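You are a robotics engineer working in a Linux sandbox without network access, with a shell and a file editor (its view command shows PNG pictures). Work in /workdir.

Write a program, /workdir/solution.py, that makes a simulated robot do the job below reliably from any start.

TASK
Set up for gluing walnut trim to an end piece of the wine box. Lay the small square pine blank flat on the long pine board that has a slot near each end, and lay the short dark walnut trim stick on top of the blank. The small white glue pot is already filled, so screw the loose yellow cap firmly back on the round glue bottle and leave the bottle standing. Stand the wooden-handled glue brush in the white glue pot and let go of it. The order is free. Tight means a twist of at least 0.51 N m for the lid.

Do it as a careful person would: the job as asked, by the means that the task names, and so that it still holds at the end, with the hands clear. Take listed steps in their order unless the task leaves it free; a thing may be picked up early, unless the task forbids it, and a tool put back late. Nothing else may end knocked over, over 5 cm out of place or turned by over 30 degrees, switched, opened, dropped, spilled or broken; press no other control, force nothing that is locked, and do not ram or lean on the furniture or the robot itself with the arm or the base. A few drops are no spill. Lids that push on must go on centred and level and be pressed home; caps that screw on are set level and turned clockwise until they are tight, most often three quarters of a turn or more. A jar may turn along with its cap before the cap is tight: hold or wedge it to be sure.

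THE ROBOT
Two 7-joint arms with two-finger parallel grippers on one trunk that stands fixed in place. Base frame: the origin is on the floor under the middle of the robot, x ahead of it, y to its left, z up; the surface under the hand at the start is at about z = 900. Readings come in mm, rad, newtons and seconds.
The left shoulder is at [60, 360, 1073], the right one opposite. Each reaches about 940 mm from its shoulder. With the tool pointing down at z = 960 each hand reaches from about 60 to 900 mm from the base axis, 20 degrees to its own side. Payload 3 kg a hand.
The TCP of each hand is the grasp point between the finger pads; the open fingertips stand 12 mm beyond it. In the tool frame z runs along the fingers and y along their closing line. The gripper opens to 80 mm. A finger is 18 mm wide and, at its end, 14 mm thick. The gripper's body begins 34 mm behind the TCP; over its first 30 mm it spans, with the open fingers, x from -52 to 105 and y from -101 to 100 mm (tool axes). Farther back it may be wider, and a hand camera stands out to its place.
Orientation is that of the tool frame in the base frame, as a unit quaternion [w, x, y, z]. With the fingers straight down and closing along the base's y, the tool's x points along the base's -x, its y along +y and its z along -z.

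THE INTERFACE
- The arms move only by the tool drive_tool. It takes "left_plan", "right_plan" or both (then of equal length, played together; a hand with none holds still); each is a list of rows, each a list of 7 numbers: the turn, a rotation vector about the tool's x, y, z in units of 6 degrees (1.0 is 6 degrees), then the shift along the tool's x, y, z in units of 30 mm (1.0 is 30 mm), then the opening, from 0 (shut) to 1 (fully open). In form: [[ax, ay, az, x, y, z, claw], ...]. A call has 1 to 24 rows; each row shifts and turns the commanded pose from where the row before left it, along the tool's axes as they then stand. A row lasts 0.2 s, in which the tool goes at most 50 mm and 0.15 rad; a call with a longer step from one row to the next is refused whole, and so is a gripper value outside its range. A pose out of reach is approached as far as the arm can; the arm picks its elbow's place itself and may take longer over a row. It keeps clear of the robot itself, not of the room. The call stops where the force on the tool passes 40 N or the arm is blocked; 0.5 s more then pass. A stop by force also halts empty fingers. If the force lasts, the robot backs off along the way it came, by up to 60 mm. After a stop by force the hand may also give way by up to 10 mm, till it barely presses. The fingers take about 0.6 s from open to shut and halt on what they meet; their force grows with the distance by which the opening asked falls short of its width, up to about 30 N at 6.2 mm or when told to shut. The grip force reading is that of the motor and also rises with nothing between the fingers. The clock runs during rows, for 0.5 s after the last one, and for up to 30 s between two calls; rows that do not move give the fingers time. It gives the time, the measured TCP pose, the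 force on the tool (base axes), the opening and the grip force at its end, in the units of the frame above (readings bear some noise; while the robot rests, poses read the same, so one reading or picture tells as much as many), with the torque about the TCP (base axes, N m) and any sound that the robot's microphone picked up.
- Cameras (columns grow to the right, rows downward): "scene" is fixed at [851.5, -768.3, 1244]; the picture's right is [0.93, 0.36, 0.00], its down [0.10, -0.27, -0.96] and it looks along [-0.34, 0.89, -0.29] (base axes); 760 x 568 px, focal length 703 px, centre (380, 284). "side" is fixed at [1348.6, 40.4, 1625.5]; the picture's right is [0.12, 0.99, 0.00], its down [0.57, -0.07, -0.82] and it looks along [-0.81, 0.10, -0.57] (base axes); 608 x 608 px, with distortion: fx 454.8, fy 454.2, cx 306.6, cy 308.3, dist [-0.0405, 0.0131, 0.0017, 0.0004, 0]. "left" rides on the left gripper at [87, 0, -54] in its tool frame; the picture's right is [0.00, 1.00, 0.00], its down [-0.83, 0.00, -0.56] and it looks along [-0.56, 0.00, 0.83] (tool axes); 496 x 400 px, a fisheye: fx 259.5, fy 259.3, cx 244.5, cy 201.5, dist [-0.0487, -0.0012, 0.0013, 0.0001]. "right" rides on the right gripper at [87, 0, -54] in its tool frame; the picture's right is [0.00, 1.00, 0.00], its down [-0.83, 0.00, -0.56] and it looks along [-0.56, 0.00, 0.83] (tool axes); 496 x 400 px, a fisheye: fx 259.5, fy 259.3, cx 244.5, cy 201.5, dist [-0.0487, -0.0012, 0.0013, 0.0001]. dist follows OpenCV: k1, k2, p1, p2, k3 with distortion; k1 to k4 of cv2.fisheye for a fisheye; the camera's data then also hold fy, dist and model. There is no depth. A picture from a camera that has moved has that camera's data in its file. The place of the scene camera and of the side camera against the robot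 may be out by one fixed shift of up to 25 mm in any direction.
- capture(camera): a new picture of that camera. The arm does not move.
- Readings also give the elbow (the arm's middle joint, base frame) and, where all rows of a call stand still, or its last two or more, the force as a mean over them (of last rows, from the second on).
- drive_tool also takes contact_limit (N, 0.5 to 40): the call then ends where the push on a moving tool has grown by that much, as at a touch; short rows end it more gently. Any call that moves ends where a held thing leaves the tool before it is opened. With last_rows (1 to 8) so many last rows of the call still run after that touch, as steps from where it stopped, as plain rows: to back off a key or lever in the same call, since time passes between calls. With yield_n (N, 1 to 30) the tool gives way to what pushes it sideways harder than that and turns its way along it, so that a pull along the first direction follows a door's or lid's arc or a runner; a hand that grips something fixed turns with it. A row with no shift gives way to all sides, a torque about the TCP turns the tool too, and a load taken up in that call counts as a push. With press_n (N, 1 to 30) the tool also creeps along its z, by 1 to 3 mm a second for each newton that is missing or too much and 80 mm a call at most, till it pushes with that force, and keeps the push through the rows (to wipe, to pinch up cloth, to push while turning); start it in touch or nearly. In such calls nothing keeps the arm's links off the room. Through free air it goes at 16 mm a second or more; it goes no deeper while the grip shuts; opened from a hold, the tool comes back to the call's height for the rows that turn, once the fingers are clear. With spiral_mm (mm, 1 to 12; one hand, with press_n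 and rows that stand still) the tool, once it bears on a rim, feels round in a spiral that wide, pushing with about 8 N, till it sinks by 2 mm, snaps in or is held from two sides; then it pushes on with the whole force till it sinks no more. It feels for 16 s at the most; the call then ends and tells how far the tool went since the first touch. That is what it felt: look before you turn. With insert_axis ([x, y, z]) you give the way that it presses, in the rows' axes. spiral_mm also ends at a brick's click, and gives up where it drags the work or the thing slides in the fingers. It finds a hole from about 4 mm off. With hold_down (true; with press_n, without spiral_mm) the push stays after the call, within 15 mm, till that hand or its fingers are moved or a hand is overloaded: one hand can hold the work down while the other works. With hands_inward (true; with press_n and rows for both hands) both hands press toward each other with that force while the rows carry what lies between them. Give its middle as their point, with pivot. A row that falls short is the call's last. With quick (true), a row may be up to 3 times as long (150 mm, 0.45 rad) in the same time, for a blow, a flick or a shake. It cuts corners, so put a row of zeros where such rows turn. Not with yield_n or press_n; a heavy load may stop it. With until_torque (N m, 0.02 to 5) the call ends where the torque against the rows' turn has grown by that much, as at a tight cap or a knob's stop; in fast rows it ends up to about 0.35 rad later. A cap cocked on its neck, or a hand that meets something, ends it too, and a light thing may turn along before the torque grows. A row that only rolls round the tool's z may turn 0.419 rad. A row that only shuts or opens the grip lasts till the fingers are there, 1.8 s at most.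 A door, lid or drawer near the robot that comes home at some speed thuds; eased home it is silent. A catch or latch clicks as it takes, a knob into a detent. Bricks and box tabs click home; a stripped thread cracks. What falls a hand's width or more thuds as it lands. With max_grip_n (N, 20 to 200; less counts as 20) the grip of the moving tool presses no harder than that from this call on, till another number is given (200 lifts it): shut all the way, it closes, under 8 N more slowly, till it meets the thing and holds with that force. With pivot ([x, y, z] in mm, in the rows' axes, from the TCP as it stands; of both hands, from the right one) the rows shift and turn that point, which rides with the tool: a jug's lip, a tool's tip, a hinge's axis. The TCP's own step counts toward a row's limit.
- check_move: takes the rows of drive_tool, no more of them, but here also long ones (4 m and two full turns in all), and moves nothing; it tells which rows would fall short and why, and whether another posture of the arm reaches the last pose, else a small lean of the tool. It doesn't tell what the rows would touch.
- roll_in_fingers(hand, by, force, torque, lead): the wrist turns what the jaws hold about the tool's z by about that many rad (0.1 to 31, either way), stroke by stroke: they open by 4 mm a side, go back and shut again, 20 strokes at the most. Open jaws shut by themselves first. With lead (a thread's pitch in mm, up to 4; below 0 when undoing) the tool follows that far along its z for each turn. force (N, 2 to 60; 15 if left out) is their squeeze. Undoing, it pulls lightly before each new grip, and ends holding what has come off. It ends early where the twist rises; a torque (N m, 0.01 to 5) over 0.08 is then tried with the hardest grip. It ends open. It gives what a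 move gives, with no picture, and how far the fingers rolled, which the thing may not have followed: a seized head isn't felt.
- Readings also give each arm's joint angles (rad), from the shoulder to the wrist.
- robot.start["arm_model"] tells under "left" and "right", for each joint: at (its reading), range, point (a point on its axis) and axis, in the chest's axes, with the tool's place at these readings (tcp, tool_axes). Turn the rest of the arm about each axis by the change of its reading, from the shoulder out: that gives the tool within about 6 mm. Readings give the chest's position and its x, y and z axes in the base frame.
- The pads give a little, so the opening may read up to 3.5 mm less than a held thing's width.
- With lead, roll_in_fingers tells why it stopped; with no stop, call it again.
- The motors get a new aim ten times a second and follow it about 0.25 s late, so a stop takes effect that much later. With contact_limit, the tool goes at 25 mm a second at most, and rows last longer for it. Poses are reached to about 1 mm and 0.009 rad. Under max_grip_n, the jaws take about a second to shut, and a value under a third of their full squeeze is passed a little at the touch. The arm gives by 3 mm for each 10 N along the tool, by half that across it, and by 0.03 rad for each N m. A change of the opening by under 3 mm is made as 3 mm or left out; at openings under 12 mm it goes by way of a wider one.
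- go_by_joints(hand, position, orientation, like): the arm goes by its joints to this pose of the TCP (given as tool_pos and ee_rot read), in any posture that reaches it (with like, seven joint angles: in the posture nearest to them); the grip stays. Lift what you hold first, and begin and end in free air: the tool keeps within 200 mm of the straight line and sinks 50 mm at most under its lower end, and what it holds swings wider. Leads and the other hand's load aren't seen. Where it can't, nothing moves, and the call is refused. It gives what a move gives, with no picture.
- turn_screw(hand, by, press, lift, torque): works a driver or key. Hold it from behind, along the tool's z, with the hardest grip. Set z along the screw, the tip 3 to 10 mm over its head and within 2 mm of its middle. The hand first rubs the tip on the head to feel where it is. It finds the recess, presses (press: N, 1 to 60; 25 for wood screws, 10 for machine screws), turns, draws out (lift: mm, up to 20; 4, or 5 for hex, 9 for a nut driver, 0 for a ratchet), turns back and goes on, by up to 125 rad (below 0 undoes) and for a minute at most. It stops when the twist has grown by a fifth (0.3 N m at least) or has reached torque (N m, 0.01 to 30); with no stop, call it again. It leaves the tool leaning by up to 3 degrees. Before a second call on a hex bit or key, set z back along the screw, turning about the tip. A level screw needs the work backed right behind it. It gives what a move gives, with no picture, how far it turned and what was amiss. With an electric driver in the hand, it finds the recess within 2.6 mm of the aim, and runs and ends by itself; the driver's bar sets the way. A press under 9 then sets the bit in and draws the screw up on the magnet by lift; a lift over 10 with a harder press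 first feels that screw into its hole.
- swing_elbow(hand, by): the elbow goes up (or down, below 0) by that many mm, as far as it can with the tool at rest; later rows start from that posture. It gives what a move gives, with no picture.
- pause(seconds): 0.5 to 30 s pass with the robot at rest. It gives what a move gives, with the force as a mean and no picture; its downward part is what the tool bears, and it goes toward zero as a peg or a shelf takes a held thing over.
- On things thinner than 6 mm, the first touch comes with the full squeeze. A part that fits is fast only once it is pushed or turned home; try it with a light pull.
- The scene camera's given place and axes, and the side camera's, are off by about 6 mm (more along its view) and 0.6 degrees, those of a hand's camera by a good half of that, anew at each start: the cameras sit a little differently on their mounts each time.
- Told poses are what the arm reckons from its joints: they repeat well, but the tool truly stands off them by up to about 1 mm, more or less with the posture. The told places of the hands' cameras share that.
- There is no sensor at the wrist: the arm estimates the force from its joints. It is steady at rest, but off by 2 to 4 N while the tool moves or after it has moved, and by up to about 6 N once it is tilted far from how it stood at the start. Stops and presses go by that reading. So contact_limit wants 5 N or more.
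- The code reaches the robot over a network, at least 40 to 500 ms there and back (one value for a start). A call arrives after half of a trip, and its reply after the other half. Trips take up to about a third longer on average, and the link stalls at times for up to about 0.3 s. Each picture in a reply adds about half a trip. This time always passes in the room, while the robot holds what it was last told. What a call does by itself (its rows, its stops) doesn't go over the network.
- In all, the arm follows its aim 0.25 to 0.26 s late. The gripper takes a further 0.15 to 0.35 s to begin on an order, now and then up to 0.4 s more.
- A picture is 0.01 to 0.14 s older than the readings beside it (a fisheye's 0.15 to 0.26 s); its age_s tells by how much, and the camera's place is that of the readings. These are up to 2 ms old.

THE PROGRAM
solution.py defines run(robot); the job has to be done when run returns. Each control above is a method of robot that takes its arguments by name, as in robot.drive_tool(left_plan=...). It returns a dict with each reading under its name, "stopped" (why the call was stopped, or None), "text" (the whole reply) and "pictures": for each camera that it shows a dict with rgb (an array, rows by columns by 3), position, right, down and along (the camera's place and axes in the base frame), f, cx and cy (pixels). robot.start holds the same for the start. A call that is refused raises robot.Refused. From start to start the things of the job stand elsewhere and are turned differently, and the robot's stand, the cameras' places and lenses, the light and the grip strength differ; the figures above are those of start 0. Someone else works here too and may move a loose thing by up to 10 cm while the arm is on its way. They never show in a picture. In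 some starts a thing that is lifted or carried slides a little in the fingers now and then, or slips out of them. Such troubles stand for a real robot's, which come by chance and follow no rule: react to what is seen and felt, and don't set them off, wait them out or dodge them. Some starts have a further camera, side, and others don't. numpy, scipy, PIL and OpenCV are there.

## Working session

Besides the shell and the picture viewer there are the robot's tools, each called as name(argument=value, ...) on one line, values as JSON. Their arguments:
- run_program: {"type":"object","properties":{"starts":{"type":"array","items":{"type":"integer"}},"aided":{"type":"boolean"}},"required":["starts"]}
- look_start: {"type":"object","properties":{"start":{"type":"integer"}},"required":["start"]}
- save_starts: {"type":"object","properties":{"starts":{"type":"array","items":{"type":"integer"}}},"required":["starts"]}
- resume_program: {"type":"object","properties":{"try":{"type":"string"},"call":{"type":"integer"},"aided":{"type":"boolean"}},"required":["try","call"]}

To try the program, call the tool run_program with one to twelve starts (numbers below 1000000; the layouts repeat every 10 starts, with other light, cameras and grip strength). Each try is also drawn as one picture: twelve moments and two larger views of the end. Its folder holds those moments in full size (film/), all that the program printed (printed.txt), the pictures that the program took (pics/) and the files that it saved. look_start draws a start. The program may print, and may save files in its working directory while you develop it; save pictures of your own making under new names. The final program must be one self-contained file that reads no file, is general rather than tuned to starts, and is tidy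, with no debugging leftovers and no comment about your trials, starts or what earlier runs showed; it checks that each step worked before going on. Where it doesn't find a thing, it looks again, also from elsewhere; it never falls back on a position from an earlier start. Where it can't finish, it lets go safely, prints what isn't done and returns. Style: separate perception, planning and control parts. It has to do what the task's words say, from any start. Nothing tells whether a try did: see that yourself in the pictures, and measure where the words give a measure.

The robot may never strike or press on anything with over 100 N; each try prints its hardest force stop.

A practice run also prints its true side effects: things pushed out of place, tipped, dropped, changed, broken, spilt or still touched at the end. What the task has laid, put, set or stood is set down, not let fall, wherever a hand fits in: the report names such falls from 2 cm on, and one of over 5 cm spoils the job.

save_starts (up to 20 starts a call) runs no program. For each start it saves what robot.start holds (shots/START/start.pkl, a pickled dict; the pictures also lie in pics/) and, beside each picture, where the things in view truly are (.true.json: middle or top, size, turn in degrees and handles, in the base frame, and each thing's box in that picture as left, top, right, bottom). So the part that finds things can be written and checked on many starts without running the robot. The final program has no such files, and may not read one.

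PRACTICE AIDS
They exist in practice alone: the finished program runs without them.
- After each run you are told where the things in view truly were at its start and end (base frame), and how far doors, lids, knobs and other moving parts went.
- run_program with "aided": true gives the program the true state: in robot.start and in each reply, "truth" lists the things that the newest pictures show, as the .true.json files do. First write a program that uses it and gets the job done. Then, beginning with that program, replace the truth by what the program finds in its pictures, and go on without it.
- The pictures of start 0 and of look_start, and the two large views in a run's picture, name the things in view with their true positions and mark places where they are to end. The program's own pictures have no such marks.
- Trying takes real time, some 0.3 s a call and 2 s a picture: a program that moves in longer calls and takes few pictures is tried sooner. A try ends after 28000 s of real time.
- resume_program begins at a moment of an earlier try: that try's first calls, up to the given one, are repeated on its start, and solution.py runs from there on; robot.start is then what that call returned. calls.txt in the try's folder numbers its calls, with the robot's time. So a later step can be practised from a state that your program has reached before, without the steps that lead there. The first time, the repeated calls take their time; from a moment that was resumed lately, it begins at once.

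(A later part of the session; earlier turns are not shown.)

View /tmp/a.png

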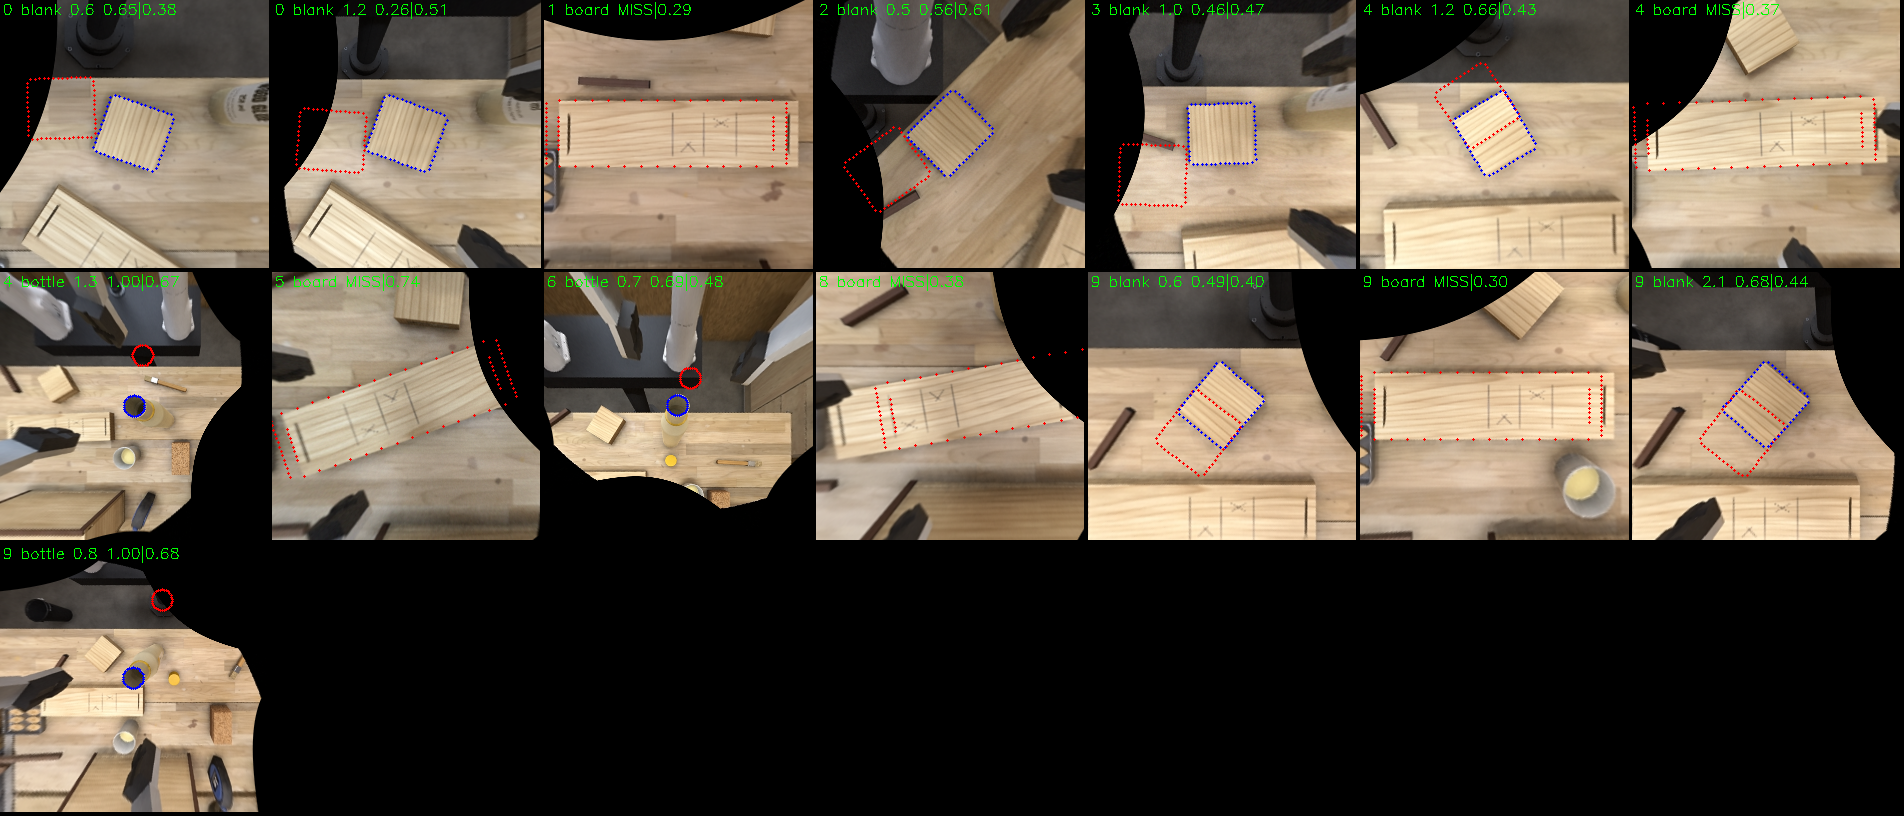

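```bash
cd /workdir/dev; ls -la; wc -l p*.py; cat p0_base.py p1_view.py
```

```text
total 128
drwxr-xr-x 2 agent agent  4096 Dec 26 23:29 .
drwxr-xr-x 7 agent agent  4096 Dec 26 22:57 ..
-rw-r--r-- 1 agent agent   287 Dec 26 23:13 build.py
-rw-r--r-- 1 agent agent   953 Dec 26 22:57 cam.py
-rw-r--r-- 1 agent agent  1201 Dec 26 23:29 data.py
-rw-r--r-- 1 agent agent  1158 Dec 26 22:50 e1.py
-rw-r--r-- 1 agent agent  1127 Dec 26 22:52 e2.py
-rw-r--r-- 1 agent agent   948 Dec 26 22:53 e3.py
-rw-r--r-- 1 agent agent  2337 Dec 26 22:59 e4.py
-rw-r--r-- 1 agent agent  1839 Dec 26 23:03 e5.py
-rw-r--r-- 1 agent agent   669 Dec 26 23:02 k1.py
-rw-r--r-- 1 agent agent  2080 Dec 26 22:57 kin0.py
-rw-r--r-- 1 agent agent   772 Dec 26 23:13 lib.py
-rw-r--r-- 1 agent agent  3449 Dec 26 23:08 p0_base.py
-rw-r--r-- 1 agent agent  8698 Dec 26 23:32 p1_view.py
-rw-r--r-- 1 agent agent  5249 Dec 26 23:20 p2_bench.py
-rw-r--r-- 1 agent agent  7702 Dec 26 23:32 p3_things.py
-rw-r--r-- 1 agent agent  5729 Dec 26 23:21 p4_body.py
-rw-r--r-- 1 agent agent 10392 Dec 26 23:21 p5_plan.py
-rw-r--r-- 1 agent agent  3433 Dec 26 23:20 p6_rig.py
-rw-r--r-- 1 agent agent  4675 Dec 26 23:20 p7_job.py
-rw-r--r-- 1 agent agent  1202 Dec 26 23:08 s1.py
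-rw-r--r-- 1 agent agent  2608 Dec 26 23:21 s2.py
-rw-r--r-- 1 agent agent  3104 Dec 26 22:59 xl.py
  109 p0_base.py
  183 p1_view.py
  105 p2_bench.py
  164 p3_things.py
  109 p4_body.py
  208 p5_plan.py
   77 p6_rig.py
  100 p7_job.py
 1055 total
"""Sets up for gluing: blank on the board, trim on the blank, cap on the bottle, brush in the pot.

The file has four parts: perception (pictures to places), planning (places to motions),
control (motions to robot calls) and the job (the steps, their checks and retries).
Lengths are in mm, angles in degrees unless they are joint angles.
"""
import itertools
from dataclasses import dataclass, field, replace

import cv2
import numpy as np
from scipy import ndimage, optimize
from scipy.spatial.transform import Rotation

HANDS = ("left", "right")
UP = np.array([0.0, 0.0, 1.0])
BENCH = 900.0


class Trouble(Exception):
    """A step went otherwise than planned."""


def other(hand):
    return HANDS[1 - HANDS.index(hand)]


def unit(vector):
    return np.asarray(vector, float) / np.linalg.norm(vector)


def heading(degrees):
    return np.array([np.cos(np.radians(degrees)), np.sin(np.radians(degrees)), 0.0])


def bearing(vector):
    return float(np.degrees(np.arctan2(vector[1], vector[0])))


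def wrap(degrees, period=360.0):
    return (degrees + period / 2) % period - period / 2


def turn(axis, degrees):
    return Rotation.from_rotvec(unit(axis) * np.radians(degrees)).as_matrix()


def at_height(point, z):
    return np.array([point[0], point[1], z], float)


@dataclass(frozen=True)
class Pose:
    """A place and an orientation, whose axes are the columns of R."""
    p: np.ndarray
    R: np.ndarray

    @staticmethod
    def facing(point, z, x):
        z = unit(z)
        x = unit(x - z * (x @ z))
        return Pose(np.asarray(point, float), np.column_stack([x, np.cross(z, x), z]))

    @staticmethod
    def down(point, yaw, lean=0.0):
        """Fingers down, the camera looking towards `yaw`; `lean` swings the fingers to the camera's side."""
        return Pose(np.asarray(point, float), Pose.facing(point, -UP, -heading(yaw)).R @ turn([0, 1, 0], lean))

    def __matmul__(self, inner):
        return Pose(self.p + self.R @ inner.p, self.R @ inner.R)

    def inverse(self):
        return Pose(-self.R.T @ self.p, self.R.T)

    def carry(self, points):
        return np.asarray(points, float) @ self.R.T + self.p

    def local(self, points):
        return (np.asarray(points, float) - self.p) @ self.R

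    def shifted(self, by):
        return Pose(self.p + by, self.R)

    def raised(self, by):
        return self.shifted(UP * by)

    def backed(self, by):
        return self.shifted(-self.R[:, 2] * by)

    def swung(self, axis, degrees, about=None):
        about = self.p if about is None else about
        rotation = turn(axis, degrees)
        return Pose(about + rotation @ (self.p - about), rotation @ self.R)

    def gap(self, to):
        """The distance and the angle to another pose."""
        cosine = (np.trace(self.R.T @ to.R) - 1) / 2
        return float(np.linalg.norm(to.p - self.p)), float(np.degrees(np.arccos(np.clip(cosine, -1, 1))))

    def line_to(self, to, step, angle_step):
        """Evenly spaced poses from just after this one up to the other."""
        distance, angle = self.gap(to)
        count = max(1, int(np.ceil(max(distance / step, angle / angle_step))))
        shares = np.arange(1, count + 1) / count
        whole = Rotation.from_matrix(self.R.T @ to.R).as_rotvec()
        turns = Rotation.from_rotvec(shares[:, None] * whole).as_matrix()
        return [Pose(self.p + share * (to.p - self.p), self.R @ part) for share, part in zip(shares, turns)]


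# ---------------------------------------------------------------- perception: cameras

CAMERA = Pose.facing([87.0, 0.0, -54.0], [-0.559, 0.0, 0.829], np.array([0.0, 1.0, 0.0]))


def corners(low, high):
    return np.array(list(itertools.product(*zip(low, high))), float)


@dataclass(frozen=True)
class Grid:
    """Level square cells; an array on the grid is indexed [x, y]."""
    origin: np.ndarray
    cell: float
    shape: tuple

    @staticmethod
    def between(low, high, cell):
        low = np.floor(np.asarray(low[:2]) / cell) * cell
        return Grid(low, cell, tuple(np.ceil((np.asarray(high[:2]) - low) / cell).astype(int) + 1))

    @staticmethod
    def around(point, radius, cell):
        return Grid.between(np.asarray(point[:2]) - radius, np.asarray(point[:2]) + radius, cell)

    def points(self, z):
        xy = np.moveaxis(np.indices(self.shape, np.float32), 0, -1) * self.cell + self.origin.astype(np.float32)
        return np.dstack([xy, np.full(self.shape, z, np.float32)])

    def point(self, index, z=BENCH):
        return at_height(self.origin + np.asarray(index) * self.cell, z)

    def index(self, points):
        return (np.asarray(points)[..., :2] - self.origin) / self.cell

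    def read(self, array, points, outside=0.0):
        index = np.moveaxis(self.index(points), -1, 0)
        return ndimage.map_coordinates(array, index, order=0, cval=outside)


LIGHT, WALNUT, YELLOW, ORANGE, GREY = range(5)


def ramp(values, start, end):
    return np.clip((values - start) / (end - start), 0, 1)


def colour_cues(rgb, clear):
    """Brightness and the likeness to four colours, all judged against the bench's wood in the same picture."""
    red, green, blue = np.moveaxis(np.log(cv2.GaussianBlur(rgb, None, 0.6) + 6), -1, 0)
    light, warmth, redness = (red + green) / 2, red - blue, red - green
    wood = clear & (warmth > 0.14) & (warmth < 0.5) & (light > 4.8)
    wood = wood if wood.sum() > 500 else clear
    light, warmth, redness = (plane - np.median(plane[wood]) for plane in (light, warmth, redness))
    return np.array([light,
                     ramp(-light, 0.15, 0.6) * ramp(redness, -0.01, 0.06),
                     ramp(warmth - 2.5 * redness, 0.1, 0.45),
                     ramp(warmth, 0.08, 0.33) * ramp(redness, 0.02, 0.08) * ramp(light, -0.7, -0.4),
                     ramp(-warmth, 0.03, 0.2) * ramp(light, -0.7, -0.45)])


class View:
    """One picture of a hand's fisheye camera. `mounts` holds each camera's offset from its told place."""

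    def __init__(self, hand, picture, opening, mounts):
        self.hand, self.mounts = hand, mounts
        axes = np.column_stack([picture["right"], picture["down"], picture["along"]])
        self.told = Pose(np.array(picture["position"], float), Rotation.from_matrix(axes).as_matrix())
        self.focal = np.array([picture["f"], picture["fy"]], np.float32)
        self.middle = np.array([picture["cx"], picture["cy"]], np.float32)
        self.lens = np.array(picture["dist"], float)
        self.rgb = np.asarray(picture["rgb"], np.float32)
        self.clear = self.unhidden(opening)
        self.cues = colour_cues(self.rgb, self.clear > 0)

    @property
    def pose(self):
        return self.told @ self.mounts[self.hand]

    def image_of(self, local):
        radius = np.hypot(local[..., 0], local[..., 1]) + 1e-6
        angle = np.arctan2(radius, local[..., 2])
        bent = angle * np.polyval([*self.lens[::-1], 1.0], np.minimum(angle, 1.5) ** 2)
        return (local[..., :2] * (bent / radius)[..., None] * self.focal + self.middle).astype(np.float32)

    def project(self, points):
        return self.image_of(self.pose.local(points))

    def unhidden(self, opening):
        """The pixels inside the lens's circle that the gripper does not cover."""
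        mask = np.zeros(self.rgb.shape[:2], np.uint8)
        cv2.circle(mask, tuple(int(v) for v in self.middle), int(1.02 * self.focal[0]), 1, -1)
        half = opening / 2
        for side in (np.array([1, 1, 1]), np.array([1, -1, 1])):
            tip = corners([-9, half, -10], [9, half + 16, 12]) * side
            root = corners([-10, half + 8, -36], [12, half + 31, -20]) * side
            for part in (tip, np.vstack([tip[::2], root])):
                cv2.fillConvexPoly(mask, cv2.convexHull(self.image_of(CAMERA.local(part)).astype(np.int32)), 0)
        body = self.image_of(CAMERA.local([[15, y, -34] for y in range(-120, 121, 10)]))
        cv2.fillPoly(mask, [np.vstack([body, [[2000, 2000], [-2000, 2000]]]).astype(np.int32)], 0)
        return cv2.erode(mask, cv2.getStructuringElement(cv2.MORPH_ELLIPSE, (21, 21)))

    def sample(self, points, cue=None):
        """The colours, or one cue, at these points in space, and whether they are seen."""
        pixels = self.project(points)
        flat = pixels.reshape(-1, pixels.shape[-2], 2)
        values = cv2.remap(self.rgb if cue is None else self.cues[cue], flat, None, cv2.INTER_LINEAR)
        seen = cv2.remap(self.clear, flat, None, cv2.INTER_NEAREST) > 0
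        return values.reshape(pixels.shape[:-1] + values.shape[2:]), seen.reshape(pixels.shape[:-1])


def grain(view, grid, fine=2.0, coarse=9.0):
    """The view laid on the bench's plane with only its local pattern left, and where it is seen."""
    rgb, seen = view.sample(grid.points(BENCH))
    weight = seen.astype(np.float32)
    light = np.log(rgb.mean(2) + 8) * weight

    def blurred(image, width):
        sigma = width / grid.cell
        return cv2.GaussianBlur(image, None, sigma) / (cv2.GaussianBlur(weight, None, sigma) + 1e-4)

    pattern = (blurred(light, fine) - blurred(light, coarse)) * weight
    return pattern / np.sqrt(blurred(pattern ** 2, coarse) + 0.006 ** 2), seen


def shared_marks(first, second, patterns):
    """Pairs of places on the bench's plane at which two views show the same mark."""
    (grid_a, image_a, seen_a), (grid_b, image_b, seen_b) = patterns[first], patterns[second]
    half, slack, pairs = 14, 12, []
    for i, j in itertools.product(*(range(half, n - half, 20) for n in grid_a.shape)):
        k, l = np.round(grid_b.index(grid_a.point((i, j)))).astype(int)
        patch = np.s_[i - half:i + half + 1, j - half:j + half + 1]
        field_ = np.s_[k - half - slack:k + half + slack + 1, l - half - slack:l + half + slack + 1]
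        if min(k, l) < half + slack or k + half + slack >= grid_b.shape[0] or l + half + slack >= grid_b.shape[1]:
            continue
        if not (seen_a[patch].all() and seen_b[field_].all()):
            continue
        score = cv2.matchTemplate(image_b[field_], image_a[patch], cv2.TM_CCOEFF_NORMED)
        m, n = np.unravel_index(score.argmax(), score.shape)
        if score[m, n] < 0.65 or not (0 < m < 2 * slack and 0 < n < 2 * slack):
            continue
        slopes = np.gradient(score[m - 1:m + 2, n - 1:n + 2])
        bend = -np.array([[*(np.diff(score[m - 1:m + 2, n], 2)), np.gradient(slopes[0], axis=1)[1, 1]],
                          [np.gradient(slopes[0], axis=1)[1, 1], *(np.diff(score[m, n - 1:n + 2], 2))]])
        if np.linalg.eigvalsh(bend)[0] > 0.03:
            peak = np.array([m, n]) - slack + np.linalg.solve(bend, [slopes[0][1, 1], slopes[1][1, 1]])
            pairs.append((grid_a.point((i, j)), grid_b.point(np.array([k, l]) + peak)))
    return pairs


def calibrate(views, mounts):
    """Sets each camera's offset on its mount so that all views agree on the bench's grain."""
    patterns = []
    for view in views:
        grid = Grid.around(view.pose.p, 380, 2.0)
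        patterns.append((grid, *grain(view, grid)))
    sights = []
    for pair in itertools.combinations(range(len(views)), 2):
        if np.linalg.norm(views[pair[0]].pose.p - views[pair[1]].pose.p) < 520:
            marks = shared_marks(*pair, patterns)
            if marks:
                sights.append([(views[n], views[n].pose.local(places)) for n, places in zip(pair, zip(*marks))])

    def offsets(numbers):
        return {hand: Pose(part[:3], Rotation.from_rotvec(part[3:] / 500).as_matrix())
                for hand, part in zip(HANDS, numbers.reshape(2, 6))}

    def misfit(numbers):
        trial = offsets(numbers)

        def landing(view, rays):
            pose = view.told @ trial[view.hand]
            rays = rays @ pose.R.T
            return pose.p[:2] + rays[:, :2] * (BENCH - pose.p[2]) / rays[:, 2:]

        return np.concatenate([(landing(*a) - landing(*b)).ravel() for a, b in sights] + [numbers / 5])

    numbers = np.zeros(12)
    for scale in (4.0, 1.5, 0.6):
        fit = optimize.least_squares(misfit, numbers, loss="cauchy", f_scale=scale)
        numbers = fit.x
    mounts.update(offsets(numbers))
    return fit
```

```bash
cd /workdir/dev; cat p2_bench.py p3_things.py
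```

```text
# ---------------------------------------------------------------- perception: the bench and its clutter

SURVEY_HEIGHT = 1340.0
TALLEST = 1225.0


def plane_warp(grid, eye, z, to_grid, to_eye):
    """The map between the cells in which two eyes, looking at the bench's plane, see a point at height z."""
    near = (eye[2] - z) / (eye[2] - BENCH)
    far = (to_eye[2] - BENCH) / (to_eye[2] - z)
    start = to_eye[:2] + (eye[:2] + (grid.origin - eye[:2]) * near - to_eye[:2]) * far
    scale, (row, column) = near * far * grid.cell / to_grid.cell, to_grid.index(start)
    return np.array([[scale, 0, column], [0, scale, row]])


def warped(image, warp, grid, border=0.0, flags=cv2.INTER_LINEAR):
    return cv2.warpAffine(image, warp, grid.shape[::-1], flags=flags | cv2.WARP_INVERSE_MAP, borderValue=border)


def surface_heights(views):
    """Plane-sweep stereo: for each view, the height of the surface that each ray meets (NaN if unsure)."""
    eyes = [view.pose.p for view in views]
    grids = [Grid.around(eye, 440, 3.0) for eye in eyes]
    patterns = [grain(view, grid, 2.2, 10.0)[0] for view, grid in zip(views, grids)]
    levels = SURVEY_HEIGHT - 1 / (1 / (SURVEY_HEIGHT - BENCH) + 2.6e-5 * np.arange(-3, 80))
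    results = []
    for eye, grid, pattern in zip(eyes, grids, patterns):
        gaps = np.linalg.norm(np.array(eyes) - eye, axis=1)
        partners = [n for n in np.argsort(gaps) if 60 < gaps[n] < 430][:7]
        best, height = np.zeros(grid.shape, np.float32), np.full(grid.shape, np.nan, np.float32)
        for z in levels:
            top = [np.zeros(grid.shape, np.float32) for _ in range(3)]
            for n in partners:
                partner = warped(patterns[n], plane_warp(grid, eye, z, grids[n], eyes[n]), grid)
                score = np.minimum(cv2.blur(pattern * partner, (11, 11)), 1.0)
                for rank in range(3):
                    top[rank], score = np.maximum(top[rank], score), np.minimum(top[rank], score)
            score = sum(top) / 3 + 0.08 * (abs(z - BENCH) < 1)
            height[score > best] = z
            best = np.maximum(best, score)
        height[(best < 0.42) | (height < BENCH - 7)] = np.nan
        results.append((eye, grid, height, best))
    return results


@dataclass(frozen=True)
class Bench:
    """`front` lies on the front edge with x inward; `bare` and `heights` tell what stands in each cell."""
    front: Pose
    grid: Grid
    bare: np.ndarray
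    heights: np.ndarray

    def depth(self, points):
        return (np.asarray(points) - self.front.p) @ self.front.R[:, 0]


def front_edge(views, top):
    """The straight side of the bench's top that faces the robot, from points on the top."""
    def support(inward):
        depths = top @ heading(inward)
        nearest = np.percentile(depths, 0.3)
        return (depths < nearest + 25).sum() * (nearest > 0)

    inward = max(range(-120, 121), key=support)
    frame = Pose(at_height(heading(inward) * np.percentile(top @ heading(inward), 0.3), BENCH), turn(UP, inward))
    reach = frame.local(top)
    along = np.arange(*np.percentile(reach[reach[:, 0] < 40, 1], [2, 98]), 8.0)
    across = np.arange(-30.0, 70.0)
    lines = frame.carry(np.dstack([*np.meshgrid(across, along), np.zeros((len(along), len(across)))]))
    found = []
    for view in views:
        rgb, seen = view.sample(lines)
        step = ndimage.gaussian_filter1d(rgb[..., 0] * 2 - rgb[..., 2], 1.5, axis=1, order=1)
        good = seen.all(1) & (np.linalg.norm((lines[:, 0] - view.pose.p)[:, :2], axis=1) < 380)
        found += zip(along[good], across[step.argmax(1)[good]])
    along, across = np.array(found).T
    line = [0.0, np.median(across)]
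    for scale in (5.0, 1.0):
        line = optimize.least_squares(lambda k: np.polyval(k, along) - across, line, loss="cauchy", f_scale=scale).x
    return frame @ Pose(np.array([line[1], 0.0, 0.0]), turn(UP, -np.degrees(np.arctan(line[0]))))


def map_bench(views):
    """Carves away the space that rays pass through on their way to a surface; what is left may be solid."""
    surfaces = surface_heights(views)
    eyes = np.array([eye for eye, *_ in surfaces])
    grid = Grid.between(eyes.min(0) - 400, eyes.max(0) + 400, 5.0)
    levels = np.arange(BENCH + 6, 1140, 6.0)
    passed, met = np.zeros((2, len(levels), *grid.shape), np.uint8)
    for eye, own_grid, height, _ in surfaces:
        for level, z in enumerate(levels):
            surface = warped(height, plane_warp(grid, UP * 1e9, z, own_grid, eye), grid, np.nan, cv2.INTER_NEAREST)
            passed[level] += surface < z - 2
            met[level] += np.abs(surface - z) < 5
    free = (passed >= 2) | (passed > met)
    heights = np.where(free.any(0), levels[free.argmax(0)] - 6, TALLEST)
    solid = (met >= 2) & (met > passed)
    heights = np.maximum(heights, (solid * levels[:, None, None]).max(0))
    parts, _ = ndimage.label(ndimage.binary_opening((heights == BENCH) & (passed[0] >= 2), iterations=2))
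    if not parts.any():
        raise Trouble("the bench is not in sight")
    bare = parts == np.bincount(parts.ravel())[1:].argmax() + 1
    front = front_edge(views, grid.points(BENCH)[bare])
    return Bench(front, grid, bare & (front.local(grid.points(BENCH))[..., 0] > 0), heights)
# ---------------------------------------------------------------- perception: the things of the job

SIZES = {"blank": (90.0, 100.0, 18.0), "board": (360.0, 100.0, 18.0), "trim": (110.0, 12.0, 10.0),
         "brush": (160.0, 19.0, 11.0), "bottle": (58.0, 58.0, 168.0), "cap": (40.0, 40.0, 20.0),
         "pot": (72.0, 72.0, 40.0)}
ROUND = ("bottle", "cap", "pot")


@dataclass(frozen=True)
class Thing:
    """`foot` is the middle of the underside; the brush's yaw points to its bristles."""
    name: str
    foot: np.ndarray
    yaw: float = 0.0
    score: float = 0.0

    @property
    def size(self):
        return np.array(SIZES[self.name])

    @property
    def frame(self):
        return Pose(self.foot, turn(UP, self.yaw))

    @property
    def top(self):
        return self.foot + UP * self.size[2]

    def distance(self, points):
        """From points to the thing's surface; below zero inside it."""
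        beyond = np.abs(self.frame.local(points) - UP * self.size[2] / 2) - self.size / 2
        if self.name in ROUND:
            radial = np.linalg.norm((points - self.foot)[..., :2], axis=-1) - self.size[0] / 2
            beyond = np.stack([radial, beyond[..., 2]], -1)
        return np.linalg.norm(np.maximum(beyond, 0), axis=-1) + np.minimum(beyond.max(-1), 0)


@dataclass(frozen=True)
class Edge:
    """Points along an edge of a thing, in its frame; inside, `cue` is higher than outside by `contrast` at least.

    Where the side under the edge faces the camera and looks alike, the outline lies `drop` lower."""
    points: np.ndarray
    normals: np.ndarray
    cue: int
    contrast: float
    drop: float = 0.0


def straight(start, end, z, *looks):
    """The inside is on the left, seen from above."""
    start, end = at_height(start, z), at_height(end, z)
    count = int(np.clip(np.linalg.norm(end - start) / 7, 3, 14))
    shares = (np.arange(count)[:, None] + 0.8) / (count + 0.6)
    return Edge(start + shares * (end - start), np.tile(unit(np.cross(end - start, UP)), (count, 1)), *looks)


def rectangle(first, last, width, z, *looks):
    ends = [(first, -width / 2), (last, -width / 2), (last, width / 2), (first, width / 2)]
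    return [straight(a, b, z, *looks) for a, b in zip(ends, ends[1:] + ends[:1])]


def circle(radius, z, *looks):
    thirds = np.array([heading(angle) for angle in range(0, 360, 12)]).reshape(3, -1, 3)
    return [Edge(normals * radius + UP * z, normals, *looks) for normals in thirds]


OUTLINES = {
    "board": rectangle(-180, 180, 100, 18, LIGHT, 0.1)
    + [straight((x, -side), (x, side), 18, LIGHT, 0.12) for x, side in ((161, 30), (-161, -30))],
    "blank": rectangle(-45, 45, 100, 18, LIGHT, 0.1),
    "trim": rectangle(-55, 55, 12, 10, WALNUT, 0.5, 10),
    "brush": rectangle(-80, 28, 14, 6, ORANGE, 0.5) + rectangle(28, 52, 19, 9, GREY, 0.5)[1::2],
    "bottle": circle(15.3, 168, LIGHT, -0.4),
    "cap": circle(19.6, 20, YELLOW, 0.5, 20),
    "pot": circle(35.5, 40, GREY, 0.5)}
HALF_TURN_ALIKE = ("board", "blank", "trim")


def blend(views, points, cue, whole_rows=False):
    """A cue at points in space as the nearer views see it; NaN where none does."""
    total, weights = np.zeros((2, *points.shape[:-1]), np.float32)
    for view in views:
        total, weights = add_sight(total, weights, view, points, cue, whole_rows)
    return np.where(weights > 0, total / np.maximum(weights, 1e-12), np.nan)


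def add_sight(total, weights, view, points, cue, whole_rows):
    values, seen = view.sample(points, cue)
    rays = view.pose.p - points
    weight = seen * (rays[..., 2] * 200 / (rays ** 2).sum(-1)) ** 3
    if whole_rows:
        weight = np.broadcast_to(weight.min(1, keepdims=True), weight.shape)
    return total + weight * values, weights + weight


def verdict(edge_scores):
    """One score from those of the edges: the weakest counts as much as all the others."""
    return (np.mean(edge_scores, 0) + np.min(edge_scores, 0)) / 2


def candidates(views, name, grid, base, count):
    """The places on the grid where the thing's outline fits best."""
    edges = OUTLINES[name]
    planes = {}
    for key in {(edge.cue, edge.points[0, 2]) for edge in edges}:
        plane = blend(views, grid.points(base + key[1]), key[0]).astype(np.float32)
        planes[key] = np.pad(plane, 90, constant_values=np.nan)

    def shifted(plane, point):
        i, j = np.round(point[:2] / grid.cell).astype(int) + 90
        return plane[i:i + grid.shape[0], j:j + grid.shape[1]]

    period = 180 if name in HALF_TURN_ALIKE else 360
    best, yaws = np.full((2, *grid.shape), -1.0)
    for yaw in [0] if name in ROUND else np.arange(0, period, 450 / SIZES[name][0]):
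        scores, R = [], turn(UP, yaw)
        for edge in edges:
            plane = planes[edge.cue, edge.points[0, 2]]
            steps = [(shifted(plane, point - 3 * normal) - shifted(plane, point + 3 * normal)) / edge.contrast
                     for point, normal in zip(edge.points @ R.T, edge.normals @ R.T)]
            scores.append(np.nan_to_num(np.clip(steps, -0.5, 1), nan=0.3).mean(0))
        score = verdict(scores)
        yaws[score > best] = yaw
        best = np.maximum(best, score)
    peaks = np.argwhere(best == ndimage.maximum_filter(best, 9))
    peaks = sorted(map(tuple, peaks), key=lambda peak: -best[peak])[:count]
    return [Thing(name, grid.point(peak, base), yaws[peak], best[peak]) for peak in peaks]


def profiles(views, thing, offsets):
    """For each edge, its cue across each of its points, in units of its contrast; NaN where it is hidden."""
    frame, found = thing.frame, []
    for edge in OUTLINES[thing.name]:
        points, normals = frame.carry(edge.points), edge.normals @ frame.R.T
        total, weights = np.zeros((2, len(points), len(offsets)))
        for view in views:
            facing = ((view.pose.p - points) * normals).sum(1) > 0
            lines = (points - UP * edge.drop * facing[:, None])[:, None] + offsets[:, None] * normals[:, None]
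            total, weights = add_sight(total, weights, view, lines, edge.cue, True)
        found.append(np.where(weights > 0, total / np.maximum(weights, 1e-12), np.nan) / edge.contrast)
    return found


def fit(views, thing, reach=5.0):
    """Moves a thing by up to `reach` until its outline lies on the pictures' edges, and scores the match."""
    edges = OUTLINES[thing.name]
    points, normals = (np.vstack(part) for part in zip(*((edge.points, edge.normals) for edge in edges)))
    arm = np.linalg.norm(points[:, :2], axis=1).max()
    levers = np.column_stack([normals[:, :2], np.cross(points, normals)[:, 2] / arm])
    for span in (reach, reach / 3, 0.6):
        offsets = np.arange(-2 * span - 3, 2 * span + 3.01, 0.25)
        slope = -ndimage.gaussian_filter1d(np.vstack(profiles(views, thing, offsets)), 4, axis=1, order=1) * 16
        merit = np.nan_to_num(slope / (1 + np.abs(slope)))
        steps = np.linspace(-span, span, 13)
        moves = np.array(list(itertools.product(steps, steps, [0] if thing.name in ROUND else steps)))
        across = (moves @ levers.T - offsets[0]) / 0.25
        rows = np.broadcast_to(np.arange(len(points)), across.shape)
        x, y, spin = moves[ndimage.map_coordinates(merit, [rows, across], order=1).sum(1).argmax()]
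        thing = replace(thing, foot=thing.frame.carry([x, y, 0]), yaw=thing.yaw + np.degrees(spin / arm))
    steps = [np.clip(profile[:, 0] - profile[:, 1], -0.5, 1) for profile in profiles(views, thing, np.array([-2.2, 2.2]))]
    seen = [step[np.isfinite(step)] for step in steps]
    scores = [step.mean() for step in seen if len(step) > 1]
    return replace(thing, score=float(verdict(scores)) if len(scores) >= 0.65 * len(edges) else 0.0)
```

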